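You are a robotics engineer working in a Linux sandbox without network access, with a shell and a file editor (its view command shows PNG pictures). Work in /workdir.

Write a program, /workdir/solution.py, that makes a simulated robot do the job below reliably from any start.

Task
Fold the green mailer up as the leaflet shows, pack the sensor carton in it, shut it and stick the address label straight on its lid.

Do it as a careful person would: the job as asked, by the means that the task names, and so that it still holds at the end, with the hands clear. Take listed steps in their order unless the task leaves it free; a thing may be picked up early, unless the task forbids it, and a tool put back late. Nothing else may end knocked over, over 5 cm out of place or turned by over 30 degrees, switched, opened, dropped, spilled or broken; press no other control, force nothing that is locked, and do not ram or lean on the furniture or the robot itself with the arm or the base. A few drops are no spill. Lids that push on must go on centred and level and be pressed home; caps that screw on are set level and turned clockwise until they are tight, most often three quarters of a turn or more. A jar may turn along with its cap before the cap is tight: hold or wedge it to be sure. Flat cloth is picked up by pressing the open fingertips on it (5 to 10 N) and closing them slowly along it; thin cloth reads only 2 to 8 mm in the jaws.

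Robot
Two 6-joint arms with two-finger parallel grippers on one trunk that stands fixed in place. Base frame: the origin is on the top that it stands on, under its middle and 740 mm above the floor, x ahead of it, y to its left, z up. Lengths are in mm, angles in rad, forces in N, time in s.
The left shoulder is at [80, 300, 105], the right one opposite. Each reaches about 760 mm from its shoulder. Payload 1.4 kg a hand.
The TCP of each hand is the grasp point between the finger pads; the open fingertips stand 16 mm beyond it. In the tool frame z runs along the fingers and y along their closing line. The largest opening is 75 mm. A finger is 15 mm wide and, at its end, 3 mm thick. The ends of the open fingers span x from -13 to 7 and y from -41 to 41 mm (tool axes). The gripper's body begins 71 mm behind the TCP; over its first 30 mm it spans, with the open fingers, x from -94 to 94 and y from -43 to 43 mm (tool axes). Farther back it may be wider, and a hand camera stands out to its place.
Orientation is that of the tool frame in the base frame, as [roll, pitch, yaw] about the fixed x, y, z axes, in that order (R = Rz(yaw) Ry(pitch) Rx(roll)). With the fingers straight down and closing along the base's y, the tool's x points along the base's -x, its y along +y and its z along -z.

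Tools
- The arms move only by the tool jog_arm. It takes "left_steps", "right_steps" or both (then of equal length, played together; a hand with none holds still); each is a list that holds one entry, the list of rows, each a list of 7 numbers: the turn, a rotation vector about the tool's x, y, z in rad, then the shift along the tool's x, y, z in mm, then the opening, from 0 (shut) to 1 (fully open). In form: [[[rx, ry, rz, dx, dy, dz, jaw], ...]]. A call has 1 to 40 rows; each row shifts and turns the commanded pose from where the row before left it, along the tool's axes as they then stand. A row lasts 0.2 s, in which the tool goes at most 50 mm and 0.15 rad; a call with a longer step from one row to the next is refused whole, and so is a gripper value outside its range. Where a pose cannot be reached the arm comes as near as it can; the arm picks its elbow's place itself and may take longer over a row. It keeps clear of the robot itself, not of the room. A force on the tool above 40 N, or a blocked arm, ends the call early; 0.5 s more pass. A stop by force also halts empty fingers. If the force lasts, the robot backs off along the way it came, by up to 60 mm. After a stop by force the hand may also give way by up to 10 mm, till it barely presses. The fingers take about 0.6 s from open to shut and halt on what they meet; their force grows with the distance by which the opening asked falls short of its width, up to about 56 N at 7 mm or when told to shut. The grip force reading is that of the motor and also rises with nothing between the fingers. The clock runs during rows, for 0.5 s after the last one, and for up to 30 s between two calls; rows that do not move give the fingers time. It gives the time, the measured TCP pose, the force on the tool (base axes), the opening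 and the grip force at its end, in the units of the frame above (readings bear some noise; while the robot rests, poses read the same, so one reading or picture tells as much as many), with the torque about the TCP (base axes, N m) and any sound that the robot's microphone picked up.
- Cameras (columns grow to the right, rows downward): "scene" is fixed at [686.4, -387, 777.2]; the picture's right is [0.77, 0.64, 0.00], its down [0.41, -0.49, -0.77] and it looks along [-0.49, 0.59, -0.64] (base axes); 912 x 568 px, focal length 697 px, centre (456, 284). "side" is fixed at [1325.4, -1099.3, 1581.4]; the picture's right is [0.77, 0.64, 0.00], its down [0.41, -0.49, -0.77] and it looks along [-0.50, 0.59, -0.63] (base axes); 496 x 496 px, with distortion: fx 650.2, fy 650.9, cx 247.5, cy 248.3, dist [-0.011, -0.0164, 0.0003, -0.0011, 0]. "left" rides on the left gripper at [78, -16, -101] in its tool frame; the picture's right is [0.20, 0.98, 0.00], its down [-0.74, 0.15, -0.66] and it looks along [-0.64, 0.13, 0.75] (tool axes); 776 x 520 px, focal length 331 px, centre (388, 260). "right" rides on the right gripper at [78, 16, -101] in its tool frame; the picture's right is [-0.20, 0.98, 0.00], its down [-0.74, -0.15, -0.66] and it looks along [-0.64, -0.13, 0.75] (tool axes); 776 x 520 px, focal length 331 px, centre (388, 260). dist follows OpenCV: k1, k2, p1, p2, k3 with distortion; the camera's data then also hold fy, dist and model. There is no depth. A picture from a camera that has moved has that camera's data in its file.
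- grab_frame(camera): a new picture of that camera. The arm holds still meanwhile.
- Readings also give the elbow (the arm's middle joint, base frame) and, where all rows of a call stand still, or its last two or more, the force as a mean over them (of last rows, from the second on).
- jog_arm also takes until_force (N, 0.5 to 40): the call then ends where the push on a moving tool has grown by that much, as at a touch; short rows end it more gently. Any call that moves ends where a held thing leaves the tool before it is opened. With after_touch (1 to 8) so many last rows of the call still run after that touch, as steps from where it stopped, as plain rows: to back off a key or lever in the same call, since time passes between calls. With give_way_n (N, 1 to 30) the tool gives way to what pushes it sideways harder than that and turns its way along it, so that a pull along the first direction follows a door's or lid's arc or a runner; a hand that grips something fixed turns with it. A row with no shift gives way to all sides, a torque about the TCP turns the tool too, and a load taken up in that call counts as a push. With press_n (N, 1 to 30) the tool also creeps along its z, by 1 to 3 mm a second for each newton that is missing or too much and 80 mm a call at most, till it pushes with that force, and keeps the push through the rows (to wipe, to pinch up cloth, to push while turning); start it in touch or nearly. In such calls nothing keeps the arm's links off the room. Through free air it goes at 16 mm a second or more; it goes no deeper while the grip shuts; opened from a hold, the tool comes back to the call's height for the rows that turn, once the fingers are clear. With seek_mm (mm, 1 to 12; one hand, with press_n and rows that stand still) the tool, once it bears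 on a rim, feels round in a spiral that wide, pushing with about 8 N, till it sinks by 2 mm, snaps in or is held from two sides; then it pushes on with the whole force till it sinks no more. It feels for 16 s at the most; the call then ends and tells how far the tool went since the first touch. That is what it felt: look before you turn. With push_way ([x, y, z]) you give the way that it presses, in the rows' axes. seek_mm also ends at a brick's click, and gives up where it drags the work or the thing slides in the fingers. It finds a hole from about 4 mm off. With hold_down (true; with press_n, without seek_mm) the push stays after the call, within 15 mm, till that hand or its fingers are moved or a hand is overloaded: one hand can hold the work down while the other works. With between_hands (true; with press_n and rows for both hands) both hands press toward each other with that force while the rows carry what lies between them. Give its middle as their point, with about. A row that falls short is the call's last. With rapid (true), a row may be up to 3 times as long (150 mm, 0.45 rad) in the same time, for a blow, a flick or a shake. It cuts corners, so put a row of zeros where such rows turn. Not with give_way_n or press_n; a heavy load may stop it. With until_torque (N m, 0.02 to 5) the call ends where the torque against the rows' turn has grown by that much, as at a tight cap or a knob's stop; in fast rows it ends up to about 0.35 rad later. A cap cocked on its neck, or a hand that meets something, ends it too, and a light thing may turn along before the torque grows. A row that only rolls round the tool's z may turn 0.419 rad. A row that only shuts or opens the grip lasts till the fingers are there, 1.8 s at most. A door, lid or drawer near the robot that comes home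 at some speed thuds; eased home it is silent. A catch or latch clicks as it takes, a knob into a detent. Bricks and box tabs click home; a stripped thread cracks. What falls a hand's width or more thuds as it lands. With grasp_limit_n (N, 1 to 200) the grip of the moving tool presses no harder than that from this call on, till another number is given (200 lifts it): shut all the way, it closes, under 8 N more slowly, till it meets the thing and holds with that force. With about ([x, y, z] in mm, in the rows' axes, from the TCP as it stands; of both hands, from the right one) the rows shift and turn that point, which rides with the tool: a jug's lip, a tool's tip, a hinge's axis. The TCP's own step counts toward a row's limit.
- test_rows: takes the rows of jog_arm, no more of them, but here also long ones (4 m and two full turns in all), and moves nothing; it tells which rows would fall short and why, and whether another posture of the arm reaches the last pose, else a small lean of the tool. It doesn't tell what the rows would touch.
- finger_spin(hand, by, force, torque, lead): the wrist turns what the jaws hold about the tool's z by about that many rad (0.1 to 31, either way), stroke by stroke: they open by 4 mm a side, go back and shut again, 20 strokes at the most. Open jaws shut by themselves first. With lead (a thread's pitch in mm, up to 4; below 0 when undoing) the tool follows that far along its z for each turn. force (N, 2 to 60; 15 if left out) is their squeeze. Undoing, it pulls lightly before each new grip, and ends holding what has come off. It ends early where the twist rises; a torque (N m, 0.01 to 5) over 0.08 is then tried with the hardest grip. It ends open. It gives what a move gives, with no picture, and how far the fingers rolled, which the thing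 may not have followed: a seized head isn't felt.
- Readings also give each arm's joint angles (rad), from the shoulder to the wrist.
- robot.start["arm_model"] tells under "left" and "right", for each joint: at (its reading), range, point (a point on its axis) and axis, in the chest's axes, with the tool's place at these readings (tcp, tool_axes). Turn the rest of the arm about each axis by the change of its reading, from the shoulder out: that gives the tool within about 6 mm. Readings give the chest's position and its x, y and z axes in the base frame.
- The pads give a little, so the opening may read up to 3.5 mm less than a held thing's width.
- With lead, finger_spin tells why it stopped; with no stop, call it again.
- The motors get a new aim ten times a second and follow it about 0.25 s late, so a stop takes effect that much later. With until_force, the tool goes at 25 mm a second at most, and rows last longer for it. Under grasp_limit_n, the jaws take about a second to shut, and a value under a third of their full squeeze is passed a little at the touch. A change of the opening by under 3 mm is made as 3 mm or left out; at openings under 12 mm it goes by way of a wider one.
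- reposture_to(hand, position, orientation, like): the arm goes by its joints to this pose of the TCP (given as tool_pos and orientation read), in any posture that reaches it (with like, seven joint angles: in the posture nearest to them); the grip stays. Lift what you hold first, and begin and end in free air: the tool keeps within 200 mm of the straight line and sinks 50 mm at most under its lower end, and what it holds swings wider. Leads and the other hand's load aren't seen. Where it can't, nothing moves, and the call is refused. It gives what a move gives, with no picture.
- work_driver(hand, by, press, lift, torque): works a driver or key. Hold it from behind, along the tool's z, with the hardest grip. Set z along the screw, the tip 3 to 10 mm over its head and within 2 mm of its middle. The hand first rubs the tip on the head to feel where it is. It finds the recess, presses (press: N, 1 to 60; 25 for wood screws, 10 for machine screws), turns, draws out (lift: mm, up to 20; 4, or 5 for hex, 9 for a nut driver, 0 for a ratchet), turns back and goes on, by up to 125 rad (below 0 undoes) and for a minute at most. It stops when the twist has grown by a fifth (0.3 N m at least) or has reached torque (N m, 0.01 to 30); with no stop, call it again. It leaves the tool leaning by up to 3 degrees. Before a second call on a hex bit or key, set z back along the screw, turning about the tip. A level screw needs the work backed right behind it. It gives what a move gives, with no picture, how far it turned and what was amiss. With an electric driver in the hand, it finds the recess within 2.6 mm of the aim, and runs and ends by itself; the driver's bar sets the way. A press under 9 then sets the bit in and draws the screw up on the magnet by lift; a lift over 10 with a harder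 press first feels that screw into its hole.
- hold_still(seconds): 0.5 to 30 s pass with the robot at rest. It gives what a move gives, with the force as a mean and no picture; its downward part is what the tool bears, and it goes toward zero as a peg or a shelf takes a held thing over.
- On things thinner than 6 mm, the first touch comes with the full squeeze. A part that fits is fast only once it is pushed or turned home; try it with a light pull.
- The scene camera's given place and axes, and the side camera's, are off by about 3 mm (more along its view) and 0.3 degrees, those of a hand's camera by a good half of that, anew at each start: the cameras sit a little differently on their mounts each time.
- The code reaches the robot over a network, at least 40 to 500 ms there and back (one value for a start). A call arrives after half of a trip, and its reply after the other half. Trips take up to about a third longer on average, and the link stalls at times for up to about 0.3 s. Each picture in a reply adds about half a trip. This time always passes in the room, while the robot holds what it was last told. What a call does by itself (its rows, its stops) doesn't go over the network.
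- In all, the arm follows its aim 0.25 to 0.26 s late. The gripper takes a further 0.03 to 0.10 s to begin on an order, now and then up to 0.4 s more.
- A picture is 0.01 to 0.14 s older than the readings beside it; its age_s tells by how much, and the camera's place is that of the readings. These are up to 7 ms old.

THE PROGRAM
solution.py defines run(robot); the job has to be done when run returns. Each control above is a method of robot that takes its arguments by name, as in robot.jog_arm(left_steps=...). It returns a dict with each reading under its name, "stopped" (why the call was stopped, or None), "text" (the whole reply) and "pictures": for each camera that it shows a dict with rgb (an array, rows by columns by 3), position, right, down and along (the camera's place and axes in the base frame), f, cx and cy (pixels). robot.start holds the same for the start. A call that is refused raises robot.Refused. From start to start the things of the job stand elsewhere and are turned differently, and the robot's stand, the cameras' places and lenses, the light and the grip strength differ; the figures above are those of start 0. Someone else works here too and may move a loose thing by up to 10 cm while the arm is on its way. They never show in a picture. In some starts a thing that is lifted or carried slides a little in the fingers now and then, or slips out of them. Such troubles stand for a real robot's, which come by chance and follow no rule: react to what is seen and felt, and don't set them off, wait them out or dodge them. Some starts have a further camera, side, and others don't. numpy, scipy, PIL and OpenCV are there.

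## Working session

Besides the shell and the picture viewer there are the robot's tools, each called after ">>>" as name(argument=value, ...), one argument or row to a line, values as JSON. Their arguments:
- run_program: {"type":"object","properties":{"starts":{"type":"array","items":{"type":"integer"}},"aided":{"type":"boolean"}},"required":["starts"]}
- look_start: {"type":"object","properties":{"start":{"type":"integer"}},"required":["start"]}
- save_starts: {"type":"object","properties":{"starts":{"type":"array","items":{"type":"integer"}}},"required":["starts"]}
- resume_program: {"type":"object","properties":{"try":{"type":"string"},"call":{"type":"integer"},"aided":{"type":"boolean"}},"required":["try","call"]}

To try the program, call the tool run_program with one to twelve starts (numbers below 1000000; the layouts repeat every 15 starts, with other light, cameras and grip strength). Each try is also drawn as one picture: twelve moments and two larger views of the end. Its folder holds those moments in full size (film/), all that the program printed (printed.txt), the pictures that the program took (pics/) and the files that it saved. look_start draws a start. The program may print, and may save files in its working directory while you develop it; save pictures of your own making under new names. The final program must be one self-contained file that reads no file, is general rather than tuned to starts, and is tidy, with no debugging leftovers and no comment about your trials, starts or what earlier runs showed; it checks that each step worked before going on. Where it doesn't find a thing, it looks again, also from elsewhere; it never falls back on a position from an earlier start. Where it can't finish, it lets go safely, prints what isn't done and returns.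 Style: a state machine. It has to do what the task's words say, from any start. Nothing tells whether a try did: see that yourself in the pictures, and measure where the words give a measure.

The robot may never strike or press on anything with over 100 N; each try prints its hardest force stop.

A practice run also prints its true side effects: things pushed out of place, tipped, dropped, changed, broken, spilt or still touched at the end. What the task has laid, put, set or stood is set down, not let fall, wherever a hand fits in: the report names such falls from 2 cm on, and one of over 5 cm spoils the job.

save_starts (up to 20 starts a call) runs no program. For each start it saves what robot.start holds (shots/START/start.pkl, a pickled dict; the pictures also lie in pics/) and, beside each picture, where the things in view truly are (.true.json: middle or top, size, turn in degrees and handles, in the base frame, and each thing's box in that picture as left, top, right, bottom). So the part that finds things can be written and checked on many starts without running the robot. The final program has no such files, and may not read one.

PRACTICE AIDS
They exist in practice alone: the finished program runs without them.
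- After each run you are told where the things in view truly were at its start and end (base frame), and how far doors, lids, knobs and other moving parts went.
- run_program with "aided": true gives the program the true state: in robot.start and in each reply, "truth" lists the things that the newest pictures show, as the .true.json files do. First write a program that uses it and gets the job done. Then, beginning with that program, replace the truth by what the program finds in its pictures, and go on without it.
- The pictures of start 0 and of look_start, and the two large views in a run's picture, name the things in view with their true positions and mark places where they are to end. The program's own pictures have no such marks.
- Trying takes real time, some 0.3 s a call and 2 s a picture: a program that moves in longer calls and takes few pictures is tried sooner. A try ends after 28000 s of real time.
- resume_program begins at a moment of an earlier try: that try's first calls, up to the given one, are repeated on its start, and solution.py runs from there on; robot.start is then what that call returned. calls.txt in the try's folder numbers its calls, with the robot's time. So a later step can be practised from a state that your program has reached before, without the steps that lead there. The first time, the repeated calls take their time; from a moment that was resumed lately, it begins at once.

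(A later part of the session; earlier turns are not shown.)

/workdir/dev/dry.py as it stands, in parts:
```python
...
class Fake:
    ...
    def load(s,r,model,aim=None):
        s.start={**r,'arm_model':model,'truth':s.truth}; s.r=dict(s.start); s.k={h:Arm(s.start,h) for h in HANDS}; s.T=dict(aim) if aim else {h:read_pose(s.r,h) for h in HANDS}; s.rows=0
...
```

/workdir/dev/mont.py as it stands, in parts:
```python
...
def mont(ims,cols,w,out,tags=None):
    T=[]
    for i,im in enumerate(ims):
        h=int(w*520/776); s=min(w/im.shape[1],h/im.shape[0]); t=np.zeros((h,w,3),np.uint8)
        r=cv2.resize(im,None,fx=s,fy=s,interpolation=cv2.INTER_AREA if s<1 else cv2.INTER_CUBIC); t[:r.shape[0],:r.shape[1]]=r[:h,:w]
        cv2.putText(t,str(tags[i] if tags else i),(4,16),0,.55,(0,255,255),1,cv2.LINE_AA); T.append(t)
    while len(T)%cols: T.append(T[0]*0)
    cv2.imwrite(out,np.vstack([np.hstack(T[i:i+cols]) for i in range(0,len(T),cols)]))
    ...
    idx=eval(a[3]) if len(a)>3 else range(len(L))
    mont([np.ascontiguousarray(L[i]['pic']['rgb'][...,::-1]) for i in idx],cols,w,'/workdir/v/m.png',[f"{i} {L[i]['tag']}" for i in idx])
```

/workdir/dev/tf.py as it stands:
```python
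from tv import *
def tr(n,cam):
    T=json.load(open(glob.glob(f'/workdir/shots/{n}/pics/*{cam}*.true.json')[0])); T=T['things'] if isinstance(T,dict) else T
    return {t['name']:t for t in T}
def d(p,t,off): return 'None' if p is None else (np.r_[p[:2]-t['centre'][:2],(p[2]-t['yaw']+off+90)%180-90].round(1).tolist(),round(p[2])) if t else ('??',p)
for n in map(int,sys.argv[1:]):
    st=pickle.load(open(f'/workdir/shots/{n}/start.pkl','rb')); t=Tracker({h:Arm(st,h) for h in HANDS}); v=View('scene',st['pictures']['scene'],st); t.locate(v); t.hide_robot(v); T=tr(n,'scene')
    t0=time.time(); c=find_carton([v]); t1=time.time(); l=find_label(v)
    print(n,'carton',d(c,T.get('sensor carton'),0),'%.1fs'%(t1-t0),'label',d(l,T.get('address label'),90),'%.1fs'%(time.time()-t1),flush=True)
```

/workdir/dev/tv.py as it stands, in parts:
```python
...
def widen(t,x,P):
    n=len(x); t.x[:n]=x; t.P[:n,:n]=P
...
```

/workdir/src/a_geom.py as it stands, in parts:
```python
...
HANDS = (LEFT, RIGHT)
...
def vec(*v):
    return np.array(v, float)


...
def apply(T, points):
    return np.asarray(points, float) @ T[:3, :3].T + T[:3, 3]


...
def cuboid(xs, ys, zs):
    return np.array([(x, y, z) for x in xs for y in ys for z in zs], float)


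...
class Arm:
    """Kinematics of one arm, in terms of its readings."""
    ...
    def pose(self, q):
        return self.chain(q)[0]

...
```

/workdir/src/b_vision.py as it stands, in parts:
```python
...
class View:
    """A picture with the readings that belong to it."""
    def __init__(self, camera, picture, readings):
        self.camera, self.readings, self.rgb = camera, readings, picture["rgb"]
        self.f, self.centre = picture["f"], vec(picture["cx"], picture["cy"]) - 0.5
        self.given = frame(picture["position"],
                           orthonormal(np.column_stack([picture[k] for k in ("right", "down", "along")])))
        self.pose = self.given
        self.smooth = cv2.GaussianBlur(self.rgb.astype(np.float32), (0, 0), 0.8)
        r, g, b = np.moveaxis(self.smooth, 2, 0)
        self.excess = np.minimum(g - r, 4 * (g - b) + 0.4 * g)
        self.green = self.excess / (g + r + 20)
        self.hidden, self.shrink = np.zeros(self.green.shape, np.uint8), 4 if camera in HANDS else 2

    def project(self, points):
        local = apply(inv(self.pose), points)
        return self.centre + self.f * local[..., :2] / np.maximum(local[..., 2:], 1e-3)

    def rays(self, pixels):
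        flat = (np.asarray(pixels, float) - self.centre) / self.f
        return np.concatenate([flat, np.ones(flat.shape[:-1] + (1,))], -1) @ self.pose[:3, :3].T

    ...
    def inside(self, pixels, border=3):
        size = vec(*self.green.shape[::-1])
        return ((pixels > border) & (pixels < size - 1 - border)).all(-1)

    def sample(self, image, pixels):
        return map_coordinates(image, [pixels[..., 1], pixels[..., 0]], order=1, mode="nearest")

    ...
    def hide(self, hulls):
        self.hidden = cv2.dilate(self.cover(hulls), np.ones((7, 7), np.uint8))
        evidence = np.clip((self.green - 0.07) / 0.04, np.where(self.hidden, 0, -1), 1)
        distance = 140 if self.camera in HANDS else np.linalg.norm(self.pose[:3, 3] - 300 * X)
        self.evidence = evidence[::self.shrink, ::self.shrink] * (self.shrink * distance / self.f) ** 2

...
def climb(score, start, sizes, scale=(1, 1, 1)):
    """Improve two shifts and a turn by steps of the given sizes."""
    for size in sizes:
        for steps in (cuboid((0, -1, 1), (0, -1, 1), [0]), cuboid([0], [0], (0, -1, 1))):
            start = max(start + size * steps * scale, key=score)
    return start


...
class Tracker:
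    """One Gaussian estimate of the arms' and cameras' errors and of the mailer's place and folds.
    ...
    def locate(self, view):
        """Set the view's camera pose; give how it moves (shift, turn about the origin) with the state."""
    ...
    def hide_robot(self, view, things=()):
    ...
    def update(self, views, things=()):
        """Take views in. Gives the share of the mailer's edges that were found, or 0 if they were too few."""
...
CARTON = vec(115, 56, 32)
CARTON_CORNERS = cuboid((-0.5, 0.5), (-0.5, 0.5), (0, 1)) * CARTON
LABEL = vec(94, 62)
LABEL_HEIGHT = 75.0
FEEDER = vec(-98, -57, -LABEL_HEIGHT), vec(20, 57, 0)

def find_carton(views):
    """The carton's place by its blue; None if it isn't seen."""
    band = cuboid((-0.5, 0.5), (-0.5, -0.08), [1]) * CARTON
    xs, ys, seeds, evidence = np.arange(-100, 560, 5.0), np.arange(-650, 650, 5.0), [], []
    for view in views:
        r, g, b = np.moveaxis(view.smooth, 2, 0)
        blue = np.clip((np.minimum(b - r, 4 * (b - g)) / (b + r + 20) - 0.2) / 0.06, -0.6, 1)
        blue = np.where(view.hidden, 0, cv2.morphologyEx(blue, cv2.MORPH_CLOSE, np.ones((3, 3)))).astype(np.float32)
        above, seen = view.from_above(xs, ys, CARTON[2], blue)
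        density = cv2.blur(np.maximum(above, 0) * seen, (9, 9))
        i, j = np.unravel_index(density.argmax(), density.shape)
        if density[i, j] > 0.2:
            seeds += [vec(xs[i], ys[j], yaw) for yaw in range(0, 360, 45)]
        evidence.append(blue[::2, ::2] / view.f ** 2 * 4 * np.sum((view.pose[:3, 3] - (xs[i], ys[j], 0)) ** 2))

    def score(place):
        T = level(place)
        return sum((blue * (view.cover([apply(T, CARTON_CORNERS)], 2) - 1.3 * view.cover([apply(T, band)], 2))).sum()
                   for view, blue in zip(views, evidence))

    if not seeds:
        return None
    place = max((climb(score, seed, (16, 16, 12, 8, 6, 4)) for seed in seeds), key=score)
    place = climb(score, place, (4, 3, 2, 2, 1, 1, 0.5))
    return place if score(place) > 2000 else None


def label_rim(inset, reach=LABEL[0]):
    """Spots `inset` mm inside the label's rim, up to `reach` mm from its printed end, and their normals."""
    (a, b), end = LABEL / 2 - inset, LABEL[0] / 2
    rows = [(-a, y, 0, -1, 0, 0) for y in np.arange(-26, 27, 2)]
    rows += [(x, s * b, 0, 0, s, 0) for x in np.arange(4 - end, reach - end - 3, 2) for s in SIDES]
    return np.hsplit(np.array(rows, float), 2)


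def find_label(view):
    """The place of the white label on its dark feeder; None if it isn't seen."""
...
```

```bash
cd /workdir; cat dev/tv.py dev/dry.py dev/mont.py; cat > dev/tf2.py <<'E'
from tv import *
from tf0 import tr
ims=[]
for n in map(int,sys.argv[1:]):
    st=pickle.load(open(f'/workdir/shots/{n}/start.pkl','rb')); t=Tracker({h:Arm(st,h) for h in HANDS}); v=View('scene',st['pictures']['scene'],st); t.locate(v); t.hide_robot(v); T=tr(n,'scene')
    im=v.rgb.copy(); cs,_=cv2.findContours(v.hidden,cv2.RETR_LIST,cv2.CHAIN_APPROX_NONE); cv2.drawContours(im,cs,-1,(255,0,0),1)
    cv2.putText(im,str(n),(10,40),0,1.3,(255,255,0),3); ims.append(cv2.resize(im,(608,379),interpolation=cv2.INTER_AREA))
while len(ims)%3: ims.append(ims[0]*0)
cv2.imwrite('/workdir/v/m.png',np.vstack([np.hstack(ims[i:i+3]) for i in range(0,len(ims),3)])[...,::-1])
E
head -4 dev/tf.py > dev/tf0.py; cd dev; python3 tf2.py 0 1 3 5 6 7 9 11 12
```

```text
"""offline tracker test: python3 tv.py runs..."""
from h import *
import mont
def widen(t,x,P):
    n=len(x); t.x[:n]=x; t.P[:n,:n]=P
def looks(run):
    L=mont.load(run); d=glob.glob(f'/workdir/runs/{run}*')[0]; n=int(d.split('start')[1])
    st=pickle.load(open(f'/workdir/shots/{n%15}/start.pkl','rb')); arms={h:Arm(st,h) for h in HANDS}
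    for i,l in enumerate(L):
        if 'before' in l:
            g=[l]
            for m in L[i+1:]:
                if 'before' in m or m['call']!=g[-1]['call']+1 or m['cam'] in [k['cam'] for k in g]: break
                g.append(m)
            t=Tracker(arms); widen(t,*l['before']); yield i,t,g
def truth(g):
    T={t['name'].replace('green mailer','').strip():t for t in g[-1]['truth']}; t=T['']
    return vec(t['centre'][0],t['centre'][1],(t['yaw']-90+180)%360-180),{TN[n]:t['now'] for n,t in T.items() if n in TN},T
def errs(t,g):
    b,A,_=truth(g); d=t['base']-b; d[2]=(d[2]+90)%180-90
    return d,{n:t.angle(n)-a for n,a in A.items()}
def fmte(d,e,lim=3.5): return f"{d.round().astype(int)} "+' '.join(f'{ab(n)}{x:+.0f}' for n,x in e.items() if abs(x)>lim)
def things(g):
    T=truth(g)[2]; a=T.get('sensor carton')
    return [apply(frame(a['centre'],rot(Z,a['yaw'])),cuboid((-58,58),(-28,28),(-16,16)))] if a else []
def draw(t,v,out=None):
    im=np.ascontiguousarray(v.rgb[...,::-1]).copy(); im[v.hidden>0]//=2
    px,nr,_,ow,bl=t.edges(v)
    if len(px):
        m=v.green_ends(px,nr,3.5*bl)
        for p,k,b in zip(px,m,bl): cv2.circle(im,tuple((p*8).astype(int)),8,(0,255,255) if abs(k)<1.8*b else (0,0,255),-1,cv2.LINE_AA,3)
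    if v.camera=='scene':
        c=v.project(apply(t.base(),(-40,0,40))).astype(int); x0,y0=np.clip(c[0]-195,0,912-390),np.clip(c[1]-130,0,568-260); im=im[y0:y0+260,x0:x0+390]
    return im
def loosen(t):
    for n in CREASES:
        if abs(t.angle(n))>5: t.loosen(n,2.5)
        else: t.loosen(n,.5)
if __name__=='__main__':
    for run in sys.argv[1:]:
        for i,t,g in looks(run):
            vs=[View(l['cam'],l['pic'],l['r']) for l in g]; e0=errs(t,g); loosen(t); t0=time.time(); sh=t.update(vs,things(g)); d,e=errs(t,g)
            bad=np.abs(d).max()>5.5 or max(map(abs,e.values()))>5
            if bad or os.environ.get('ALL'): print(run,i,''.join(v.camera[0] for v in vs),f'{sh:.2f}/{len(t.matched)} {time.time()-t0:.1f}s',fmte(*e0,6),'->',fmte(d,e),flush=True)
"""python3 dry.py [run prefix|sN] : runs exp.run on a kinematic stand-in"""
from h import *
import mont,io,contextlib
class Fake:
    dry=True
    def __init__(s,st,r={},truth=None):
        s.st=st; s.truth=truth; s.load({**st,**r},st['arm_model'])
    def load(s,r,model,aim=None):
        s.start={**r,'arm_model':model,'truth':s.truth}; s.r=dict(s.start); s.k={h:Arm(s.start,h) for h in HANDS}; s.T=dict(aim) if aim else {h:read_pose(s.r,h) for h in HANDS}; s.rows=0
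    def test_rows(s,**a): return {'text':''}
    def reposture_to(s,hand,position,orientation,like): s.T[hand]=frame(position,Rotation.from_euler('xyz',orientation).as_matrix()); return dict(s.r,text='',stopped=None)
    def hold_still(s,**a): return dict(s.r,text='',stopped=None)
    def jog_arm(s,**a):
        s.r=dict(s.r,text='',stopped=None,truth=None); s.rows+=3+max(len(v[0]) for k,v in a.items() if 'steps' in k)
        for h in HANDS:
            q=read_joints(s.r,h)
            for r in a.get(h+'_steps',[[]])[0]:
                assert np.linalg.norm(r[:3])<.15 and np.linalg.norm(r[3:6])<50
                s.T[h]=s.T[h]@frame(r[3:6],rotv(r[:3])); q1=s.k[h].solve(s.T[h]); m=s.k[h].margin(q1); q=q if q1 is None else q1; s.r[h+'_finger_gap']=max(2.4,75*r[6])
                if m<-.03: print('  DRY short',h,q.round(2).tolist())
            s.r[h+'_tool_pos']=s.T[h][:3,3]; s.r[h+'_orientation']=Rotation.from_matrix(s.T[h][:3,:3]).as_euler('xyz'); s.r[h+'_joint angles']=np.insert(q,2,0)
        return s.r
    def grab_frame(s,camera): return {'pictures':{camera:s.st['pictures'][camera]}}
def fake(a):
    if a.startswith('s'):
        n=int(a[1:]); r={}; truth=json.load(open(glob.glob(f'/workdir/shots/{n}/pics/*scene*.true.json')[0]))
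    else: l=mont.load(a)[-1]; r,truth=l['r'],l['truth']; n=int(glob.glob(f'/workdir/runs/{a}*')[0].split('start')[1])%15
    return Fake(pickle.load(open(f'/workdir/shots/{n}/start.pkl','rb')),r,truth['things'] if isinstance(truth,dict) else truth)
if __name__=='__main__':
    import exp
    f=fake(sys.argv[1] if len(sys.argv)>1 else 's8'); t0=time.time(); exp.run(f); print('dry ok, robot s',f.rows*.2,'cpu',round(time.time()-t0,1))
import sys,pickle,cv2,numpy as np,glob
def mont(ims,cols,w,out,tags=None):
    T=[]
    for i,im in enumerate(ims):
        h=int(w*520/776); s=min(w/im.shape[1],h/im.shape[0]); t=np.zeros((h,w,3),np.uint8)
        r=cv2.resize(im,None,fx=s,fy=s,interpolation=cv2.INTER_AREA if s<1 else cv2.INTER_CUBIC); t[:r.shape[0],:r.shape[1]]=r[:h,:w]
        cv2.putText(t,str(tags[i] if tags else i),(4,16),0,.55,(0,255,255),1,cv2.LINE_AA); T.append(t)
    while len(T)%cols: T.append(T[0]*0)
    cv2.imwrite(out,np.vstack([np.hstack(T[i:i+cols]) for i in range(0,len(T),cols)]))
def last(k=-1): return sorted(glob.glob('/workdir/runs/*'))[k]
def load(d=None):
    d=d or last()
    if not d.startswith('/'): d=glob.glob(f'/workdir/runs/{d}*')[0]
    return pickle.load(open(d+'/log.pkl','rb'))
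if __name__=='__main__':
    a=sys.argv[1:]; L=load(a[0] if a and a[0]!='-' else None)
    cols=int(a[1]) if len(a)>1 else 3; w=int(a[2]) if len(a)>2 else 500
    idx=eval(a[3]) if len(a)>3 else range(len(L))
    mont([np.ascontiguousarray(L[i]['pic']['rgb'][...,::-1]) for i in idx],cols,w,'/workdir/v/m.png',[f"{i} {L[i]['tag']}" for i in idx])
```

View /workdir/v/m.png

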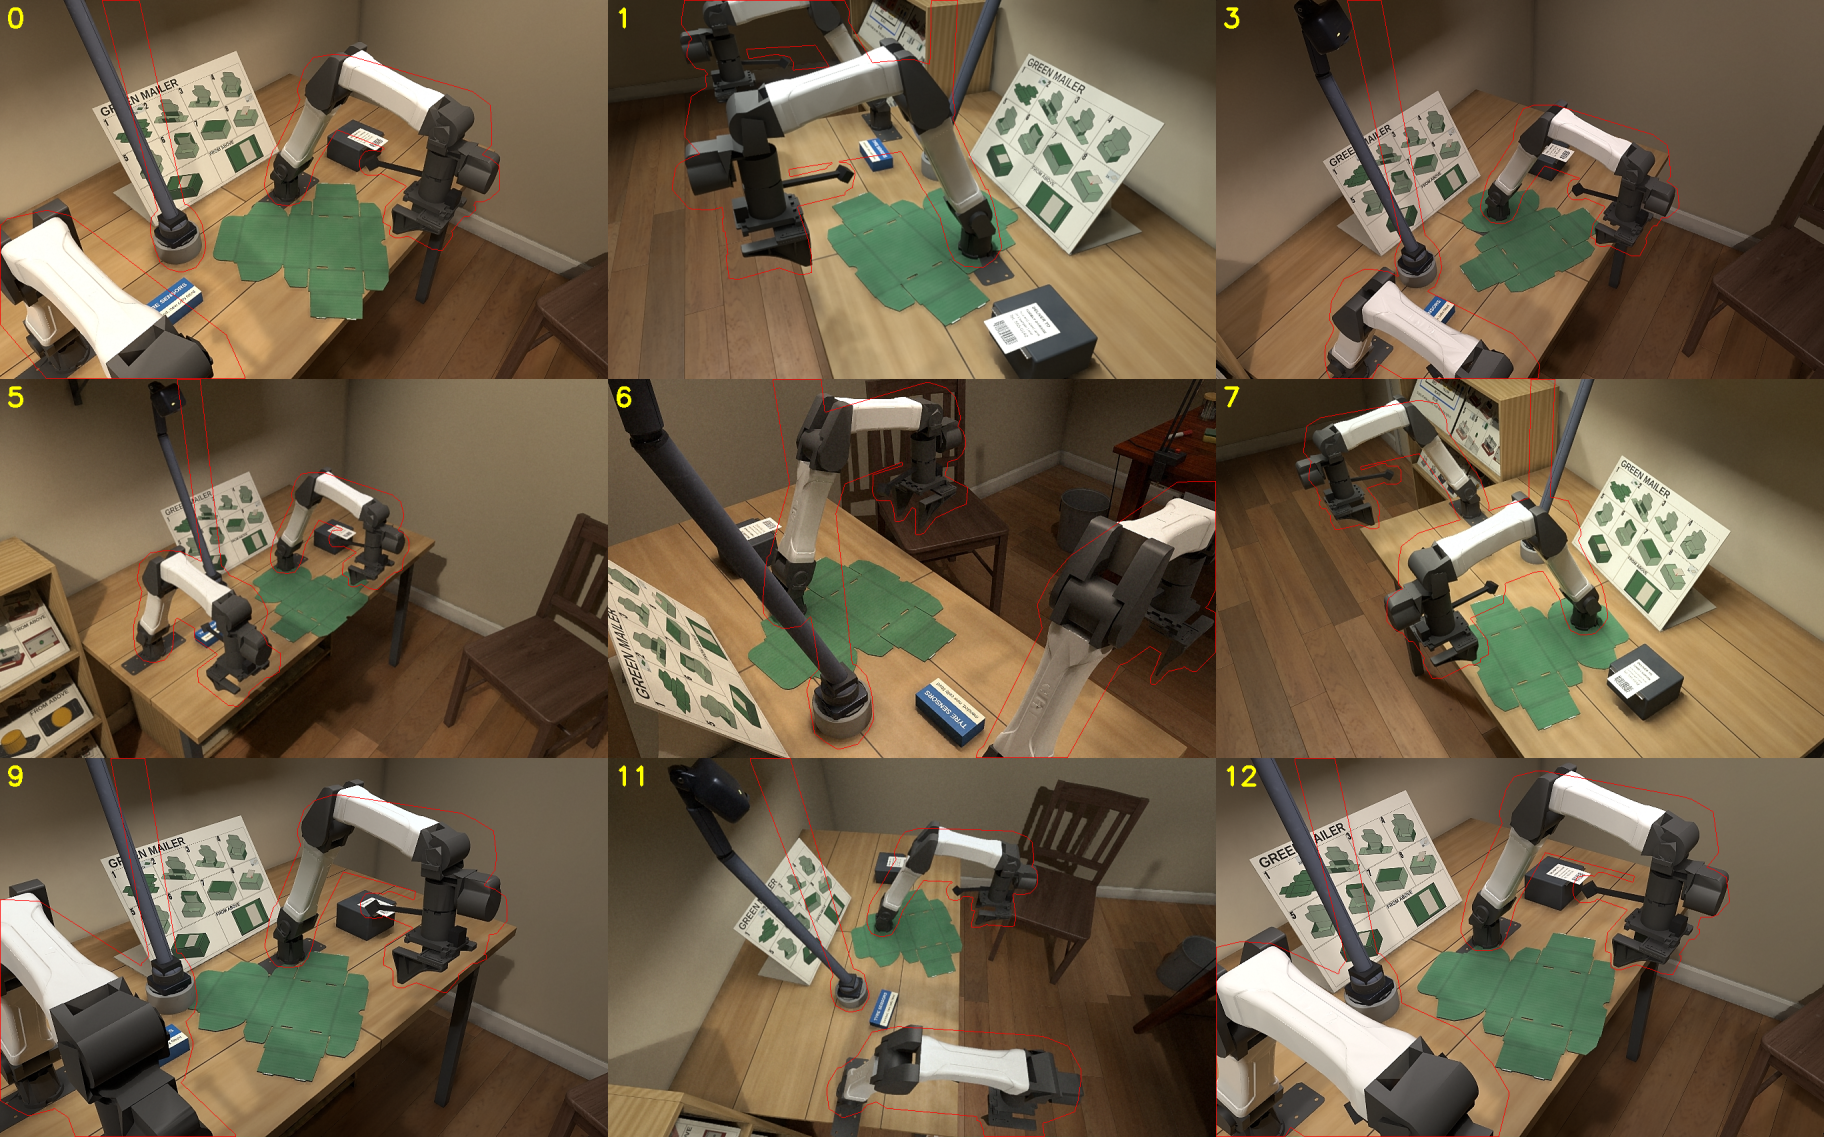

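```bash
cd /workdir/dev; cat > t50.py <<'E'
from tv import *
for n,pts in ((0,[(75,0),(130,118),(170,208)]),(11,[(104,87),(170,160),(232,222)]),(6,[(52,61),(140,180),(225,300)]),(3,[(112,75),(150,155),(192,245)]),(1,[(388,0),(350,100)]),(7,[(365,0),(345,90)])):
    st=pickle.load(open(f'/workdir/shots/{n}/start.pkl','rb')); v=View('scene',st['pictures']['scene'],st)
    r=v.rays(np.array(pts)*1.5); e=v.pose[:3,3]; print(n,e,(e+r*(-e[1]/r[:,1:2])).round().tolist())
E
python3 t50.py; cat prim.py | head -70
```

```text
0 [ 686.4 -387.   777.2] [[-150.0, 0.0, 517.0], [-71.0, 0.0, 311.0], [-5.0, 0.0, 116.0]]
11 [ 244.5 -452.2  922.8] [[-170.0, 0.0, 566.0], [-116.0, 0.0, 367.0], [-20.0, 0.0, 90.0]]
6 [-251.3 -496.6  728.7] [[-150.0, 0.0, 546.0], [-96.0, 0.0, 383.0], [-8.0, 0.0, 101.0]]
3 [ 687.4 -610.8 1101.7] [[-155.0, 0.0, 544.0], [-99.0, 0.0, 353.0], [-24.0, 0.0, 87.0]]
1 [446.7 926.2 639.4] [[-125.0, 0.0, 411.0], [-46.0, 0.0, 192.0]]
7 [ 718.9 1004.9  970.7] [[-118.0, 0.0, 501.0], [-71.0, -0.0, 263.0]]
"""offline feasibility: a cell with a made-up state"""
from dj import *
from d_fold import *
import dry,io,contextlib
def cell(edge,place,folds,start=8,cls=J):
    c,p=begin(dry.fake(f's{start}'),cls=cls); c.truth_things(); c.table_edge=edge; t=c.tracker
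    for h in HANDS: t.reset((h,'flex'),0,1e-6)
    t.reset('base',place,1)
    for n,a in folds.items(): t.reset(n,a,1)
    for h in HANDS:
        c.aim[h]=PARKING[h]; r=p.robot.r; p.robot.T[h]=PARKING[h]; r[h+'_joint angles']=np.insert(c.parking[h],2,0); r[h+'_tool_pos']=PARKING[h][:3,3]; r[h+'_orientation']=Rotation.from_matrix(PARKING[h][:3,:3]).as_euler('xyz')
    c.readings=p.robot.r
    return c
class Stop(Exception): pass
def fmt(d): return str(d).replace('np.float64','').replace(' ','')
def setq(c,h,step):
    r=c.robot.robot.r; c.aim[h]=step.pose; c.robot.robot.T[h]=step.pose; r[h+'_joint angles']=np.insert(c.planned_joints(h,step),2,0); r[h+'_tool_pos']=step.pose[:3,3]; r[h+'_orientation']=Rotation.from_matrix(step.pose[:3,:3]).as_euler('xyz'); r[h+'_finger_gap']=3; c.readings=r
class Probe(J):
    out=''; detail=False
    def approach(s,what,steps_of,options):
        r=s.ranked(steps_of,options,1)
        hold=what.startswith(('take','hold','brace'))
        if s.detail and not(hold and r): explain(s,steps_of,options)
        s.out+=' '.join(f'{s.rate(h,steps_of(*d),-99):.0f} {h[0]} {fmt(d)[:s.width]}' for _,h,d in r) or '--'
        if hold and r:
            _,h,d=r[0]; st=list(steps_of(*d))[-1]; setq(s,h,st); s.holding[h]=lambda:0; s.out+=' || '
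            if what.startswith('take'): B=st.frames['base']; s.tracker['base'][:]=(*B[:2,3],np.degrees(np.arctan2(B[1,0],B[0,0]))); s.tracker.reset('front',89,1); raise Held()
            if what.startswith('brace'): raise Held()
            return h,d
        raise Stop()
    def move(s,*a,**k): pass
    def trace(s,*a): pass
    def take(s,*a):
        try: J.take(s,*a)
        except Held: pass
    def brace(s,*a):
        try: super().brace(*a)
        except Held: pass
class Held(Exception): pass
def probe(edge,place,folds,f,start=8,detail=False,width=50):
    c=cell(edge,place,folds,start,Probe); t0=time.time(); c.detail=detail; c.width=width
    try: f(c)
    except Stop: pass
    except Failed as e: c.out+=str(e)
    return f'{c.out} [{time.time()-t0:.1f}s]'
PN=['tipA','tipB','rootA','rootB','rail','motor','stalk','cam']
def why(c,hand,step):
    q=c.planned_joints(hand,step)
    if q is None: return -99,'far'
    arm=c.arms[hand]; mm=np.minimum(q-arm.limits[:,0],arm.limits[:,1]-q); res=[(np.degrees(mm.min())-3,'j%d'%mm.argmin())]
    tool,pts,ax=c.tracker.true_chain(hand,q); fr=step.frames or c.tracker.frames(); o=opposite(hand); oth=step.beside and (c.planned_joints(o,step.beside),step.beside.gap)
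    if oth and oth[0] is None: return -99,'o.far'
    ob=Obstacles(c,hand,step.frames,oth,step.touch)
    for pn,part in list(zip(PN,arm.hand_parts(step.gap)))[2:]:
        res.append((ob.over_table(apply(tool,part.cloud))+2,pn+'/table'))
        for n,P in PANELS.items():
            if n not in step.touch: res.append((part.distance(apply(inv(tool)@fr[n],P.cloud))+.5,pn+'/'+ab(n)))
        for n,cl in c.things.items():
            if n not in step.touch: res.append((part.distance(apply(inv(tool),cl))+.5,pn+'/'+n))
    for i,l in enumerate(arm.links(pts,ax)[1:]): res.append((min(capsule_distance(ob.cloud,*l),ob.over_table(l[1])-l[2])+2,'link%d'%(i+1)))
    res.append((ob.clearances(q,step.gap)[2]+.1,'robot'))
    o=opposite(hand)
    if o in c.holding or oth:
        To=c.tracker.true_chain(o,oth[0] if oth else c.joints(o))[0]
        for pn,part in zip(PN,arm.hand_parts(step.gap)):
            for on,op in zip(PN,c.arms[o].hand_parts(oth[1] if oth else c.gap(o))): res.append((part.distance(apply(inv(tool)@To,op.cloud))/2.5-2,pn+'/o.'+on))
    return min(res)
def explain(c,steps_of,options,n=4):
    out=[]
    for b,h,d in options:
```

```bash
cd /workdir/dev; python3 - <<'E'
import json,glob
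for n in range(15):
    T={}
    for f in glob.glob(f'/workdir/shots/{n}/pics/*.true.json'):
        t=json.load(open(f)); t=t['things'] if isinstance(t,dict) else t
        T.update({k['name']:k for k in t})
    print(n,[(k[:14],v.get('centre'),v.get('size'),v.get('yaw')) for k,v in T.items() if 'mailer' not in k and 'carton' not in k and k!='address label'])
E
python3 - <<'E'
import pickle,glob
for ck in ('030_start1/ck_right','052_start1/ck_shut','054_start1/ck_off'):
    k=pickle.load(open(glob.glob('/workdir/runs/'+ck.replace('/','*/')+'.pkl')[0],'rb')); print({n:t.get('now') for n,t in k['truth'].items() if 'now' in t})
print(k['truth']['address label'], k['truth']['sensor carton'])
E
```

```text
0 []
1 []
2 []
3 []
4 []
5 []
6 []
7 []
8 []
9 []
10 []
11 []
12 []
13 []
14 []
{'front wall': 89.0, 'right front ear': 89.5, 'left front ear': 89.5, 'right outer wall': 89.6, 'left outer wall': 89.6, 'right wall top': 79.9, 'left wall top': 78.5, 'right inner wall': 99.3, 'left inner wall': 100.6, 'back wall': 89.3, 'right back ear': 89.5, 'left back ear': 89.5, 'lid': 0.2, 'left lid wing': 1.3, 'right lid wing': 0.5, 'tuck flap': -0.9}
{'front wall': 89.1, 'right front ear': 89.5, 'left front ear': 89.5, 'right outer wall': 89.5, 'left outer wall': 89.5, 'right wall top': 93.3, 'left wall top': 93.7, 'right inner wall': 86.1, 'left inner wall': 85.5, 'back wall': 91.3, 'right back ear': 89.5, 'left back ear': 89.5, 'lid': 91.1, 'left lid wing': 88.9, 'right lid wing': 88.8, 'tuck flap': 88.8}
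{'front wall': 89.1, 'right front ear': 89.5, 'left front ear': 89.5, 'right outer wall': 89.5, 'left outer wall': 89.5, 'right wall top': 93.2, 'left wall top': 93.7, 'right inner wall': 86.2, 'left inner wall': 85.6, 'back wall': 91.3, 'right back ear': 89.5, 'left back ear': 89.5, 'lid': 91.1, 'left lid wing': 88.9, 'right lid wing': 88.7, 'tuck flap': 88.8}
{'name': 'address label', 'centre': [300.0, 20.0, 61.0], 'size': [62.0, 94.0, 0.0], 'yaw': -87.0, 'tilt': 4, 'foot_top_z': [59.0, 63.0]} {'name': 'sensor carton', 'centre': [304.0, 45.0, 19.0], 'size': [115.0, 56.0, 32.0], 'yaw': 94.0, 'tilt': 0, 'foot_top_z': [3.0, 35.0]}
```

```bash
cd /workdir/dev; sed -i 's/^MAST = .*/MAST = [(vec(-5, 0, 60), vec(-200, 0, 680), 26), (vec(0, 0, 0), 60 * Z, 52)]/' ../src/b_vision.py; cat > t51.py <<'E'
from tv import *
from tf0 import tr
ims=[]
for n in (1,6,11,2,8,10,0,3):
    st=pickle.load(open(f'/workdir/shots/{n}/start.pkl','rb')); t=Tracker({h:Arm(st,h) for h in HANDS}); v=View('scene',st['pictures']['scene'],st); t.locate(v); t.hide_robot(v); T=tr(n,'scene')['sensor carton']
    r, g, b = np.moveaxis(v.smooth, 2, 0)
    raw=np.minimum(b - r, 4 * (b - g)) / (b + r + 20)
    p=v.project(vec(*T['centre'])).astype(int); x0,y0=max(0,p[0]-70),min(max(0,p[1]-60),568-120)
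    a=v.rgb[y0:y0+120,x0:x0+140,::-1]; k=np.clip(raw[y0:y0+120,x0:x0+140]*400+80,0,255).astype(np.uint8)
    k=cv2.applyColorMap(k,cv2.COLORMAP_JET); k[v.hidden[y0:y0+120,x0:x0+140]>0]//=2
    ims.append(np.vstack([a,k]))
cv2.imwrite('/workdir/v/m.png',cv2.resize(np.hstack(ims),None,fx=1.5,fy=1.5))
E
python3 t51.py
```

```text
(no output)
```

View /workdir/v/m.png

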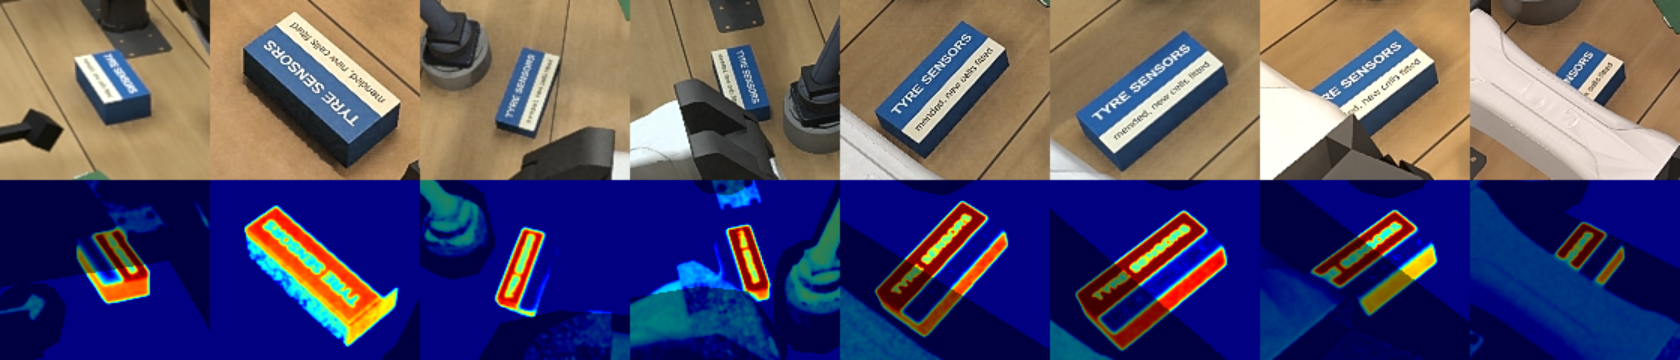

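```bash
cd /workdir/src; python3 - <<'E'
s=open('b_vision.py').read()
a=s.index('def find_carton(views):'); b=s.index('def label_rim')
s=s[:a]+'''def fit_carton(views, carton_at, seeds):
    """Fit three numbers, that `carton_at` makes a frame of, to the carton's blue; None unless most of it is seen."""
    def cover(numbers):
        T = carton_at(numbers)
        for view in views:
            painted = view.cover([apply(T, CARTON_CORNERS)], 2) > view.cover(apply(T, CARTON_PALE), 2)
            yield view.blue[::2, ::2][painted], np.sum((view.pose[:3, 3] - T[:3, 3]) ** 2) / view.f ** 2

    def score(numbers):
        return sum(blue.sum() * area for blue, area in cover(numbers))

    best = max((climb(score, seed, (16, 16, 12, 8, 6, 4)) for seed in seeds), key=score)
    best = climb(score, best, (4, 3, 2, 2, 1, 1, 0.5))
    whole = [view for view in views if view.inside(view.project(apply(carton_at(best), CARTON_CORNERS))).all()]
    return best if any(view in whole and (blue > 0).sum() > 0.75 * len(blue)
                       for view, (blue, _) in zip(views, cover(best))) else None


def find_carton(views):
    """The carton's place on the table; None if it isn't seen."""
    xs, ys = np.arange(-100, 560, 5.0), np.arange(-650, 650, 5.0)
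    density = 0
    for view in views:
        grid = view.project(cuboid(xs, ys, CARTON[2:]))
        density += cv2.blur(((view.sample(view.blue, grid) > 0) * view.inside(grid) * 1.0).reshape(len(xs), -1), (11, 11))
    i, j = np.unravel_index(density.argmax(), density.shape)
    return fit_carton(views, level, [vec(xs[i], ys[j], yaw) for yaw in range(0, 360, 45)])


'''+s[b:]
s=s.replace('''LABEL = vec(94, 62)
LABEL_HEIGHT''','''CARTON_PALE = np.array([cuboid((-0.5, 0.5), (-0.5, -0.08), [1]), cuboid((-0.44, 0.44), (0.1, 0.34), [1])]) * CARTON
LABEL = vec(94, 62)
LABEL_HEIGHT''')
s=s.replace('''        self.hidden, self.shrink =''','''        self.blue = np.clip((np.minimum(b - r, 4 * (b - g)) / (b + r + 20) - 0.19) / 0.05, -0.6, 1)
        self.hidden, self.shrink =''')
s=s.replace('''        evidence = np.clip((self.green - 0.07)''','''        self.blue[(self.hidden > 0) & (self.blue < 0)] = 0
        evidence = np.clip((self.green - 0.07)''')
open('b_vision.py','w').write(s)
E
cd ../dev; python3 tf.py $(seq 0 14); cat > t52.py <<'E'
from tv import *
from tf0 import d
def views(run,ck):
    L=mont.load(run); n=int(glob.glob(f'/workdir/runs/{run}*')[0].split('start')[1]); st=pickle.load(open(f'/workdir/shots/{n%15}/start.pkl','rb'))
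    k=pickle.load(open(glob.glob('/workdir/runs/%s*/ck_%s.pkl'%ck)[0],'rb')); t=Tracker({h:Arm(st,h) for h in HANDS}); widen(t,k['x'],k['P'])
    for i,l in enumerate(L):
        v=View(l['cam'],l['pic'],l['r']); t.locate(v); t.hide_robot(v); yield i,v,{q['name']:q for q in l['truth']},t
if __name__=='__main__':
  for i,v,T,t in views('054',('053','near')):
    if i<3: print(i,v.camera,d(find_label(v),T['address label'],90))
  for i,v,T,t in views('032',('032','packed')):
    print(i,v.camera,d(find_carton([v]),T['sensor carton'],0))
E
python3 t52.py
```

```text
0 carton None 0.2s label None 0.4s
1 carton None 0.2s label ([-7.2, -2.5, -1.2], 0) 0.4s
2 carton None 0.2s label ([-6.2, -2.8, -0.2], 0) 0.4s
3 carton None 0.2s label None 0.4s
4 carton None 0.2s label ([2.8, 1.0, 0.8], 1) 0.4s
5 carton None 0.3s label None 0.4s
6 carton None 0.2s label None 0.4s
7 carton None 0.2s label None 0.4s
8 carton ([-3.0, 1.5, 0.0], 89) 0.2s label None 0.4s
9 carton None 0.2s label None 0.4s
10 carton ([6.0, -5.5, 2.0], 91) 0.2s label None 0.4s
11 carton None 0.2s label None 0.4s
12 carton None 0.2s label None 0.4s
13 carton None 0.2s label ([3.8, 4.5, -0.5], 0) 0.4s
14 carton None 0.2s label None 0.4sTraceback (most recent call last):
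  File "/workdir/dev/t52.py", line 2, in <module>
    from tf0 import d
ImportError: cannot import name 'd' from 'tf0' (/workdir/dev/tf0.py)
```

```bash
cd /workdir/dev; head -5 tf.py > tf0.py; python3 t52.py; cat > t53.py <<'E'
from tv import *
from tf0 import tr
import b_vision
for n in (1,6,11,2):
    st=pickle.load(open(f'/workdir/shots/{n}/start.pkl','rb')); t=Tracker({h:Arm(st,h) for h in HANDS}); v=View('scene',st['pictures']['scene'],st); t.locate(v); t.hide_robot(v); T=tr(n,'scene')['sensor carton']
    def fc(views,at,seeds): print(n,T['centre'],T['yaw'],seeds[0]); 
    b_vision.fit_carton=fc; find_carton([v])
E
python3 t53.py
```

```text
0 left None
1 left None
2 left None
0 scene None
1 left None
2 right ([0.0, 2.0, 0.0], 91)
3 right ([17.0, 13.0, 1.0], 92)
4 scene None
5 right ([2.5, 2.5, 0.5], 92)
6 scene None
7 left None
8 right None
9 left None
10 right None
11 left None
12 right None
13 scene None
14 left None
15 right None
16 scene None
17 left None
18 right None
19 left None
20 right None
21 right None
22 scene None
23 right None
24 scene None
25 right None
26 scene None
27 scene None
28 right None
29 scene None
30 right None
31 left None
32 left None
33 scene None
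34 left None
35 scene None
36 left None
37 scene None
1 [136.0, -116.0, 16.0] 91.0 [135. -50.   0.]
6 [138.0, -123.0, 16.0] 91.0 [ 130. -160.    0.]
11 [114.0, -47.0, 16.0] 79.0 [ 95. -80.   0.]
2 [91.0, -84.0, 16.0] 90.0 [  60. -125.    0.]
```

```bash
cd /workdir/dev; python3 - <<'E'
import mont,numpy as np
A=mont.load('054'); B=mont.load('032')
ims=[A[0],A[1],A[2],B[0],B[1],B[2],B[3],B[4],B[5]]
mont.mont([np.ascontiguousarray(l['pic']['rgb'][...,::-1]) for l in ims],3,500,'/workdir/v/m.png')
E
```

```text
(no output)
```

View /workdir/v/m.png

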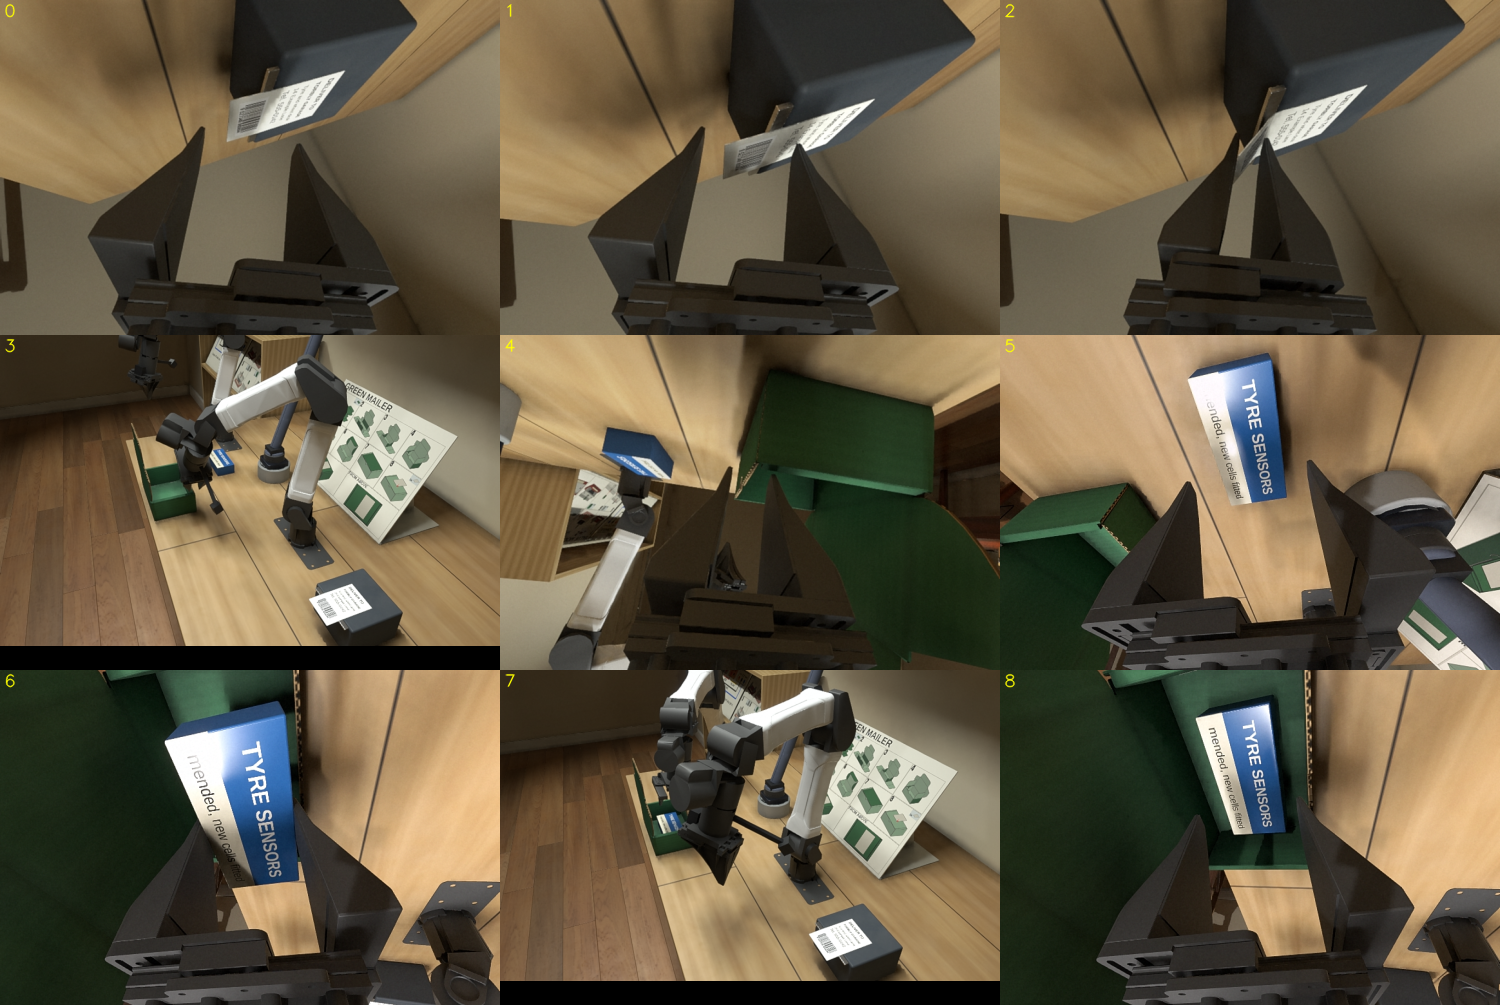

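```bash
cd /workdir/dev; python3 - <<'E'
import pickle,cv2,numpy as np
out=[]
for n,q in ((1,[(630,80),(835,185),(717,378),(543,235)]),):
    im=pickle.load(open(f'/workdir/shots/{n}/start.pkl','rb'))['pictures']['scene']['rgb'][...,::-1]
    H=cv2.getPerspectiveTransform(np.float32(q),np.float32([(0,0),(1000,0),(1000,760),(0,760)]))
    cv2.imwrite('/workdir/v/m.png',cv2.warpPerspective(im,H,(1000,760),flags=cv2.INTER_CUBIC))
E
```

```text
(no output)
```

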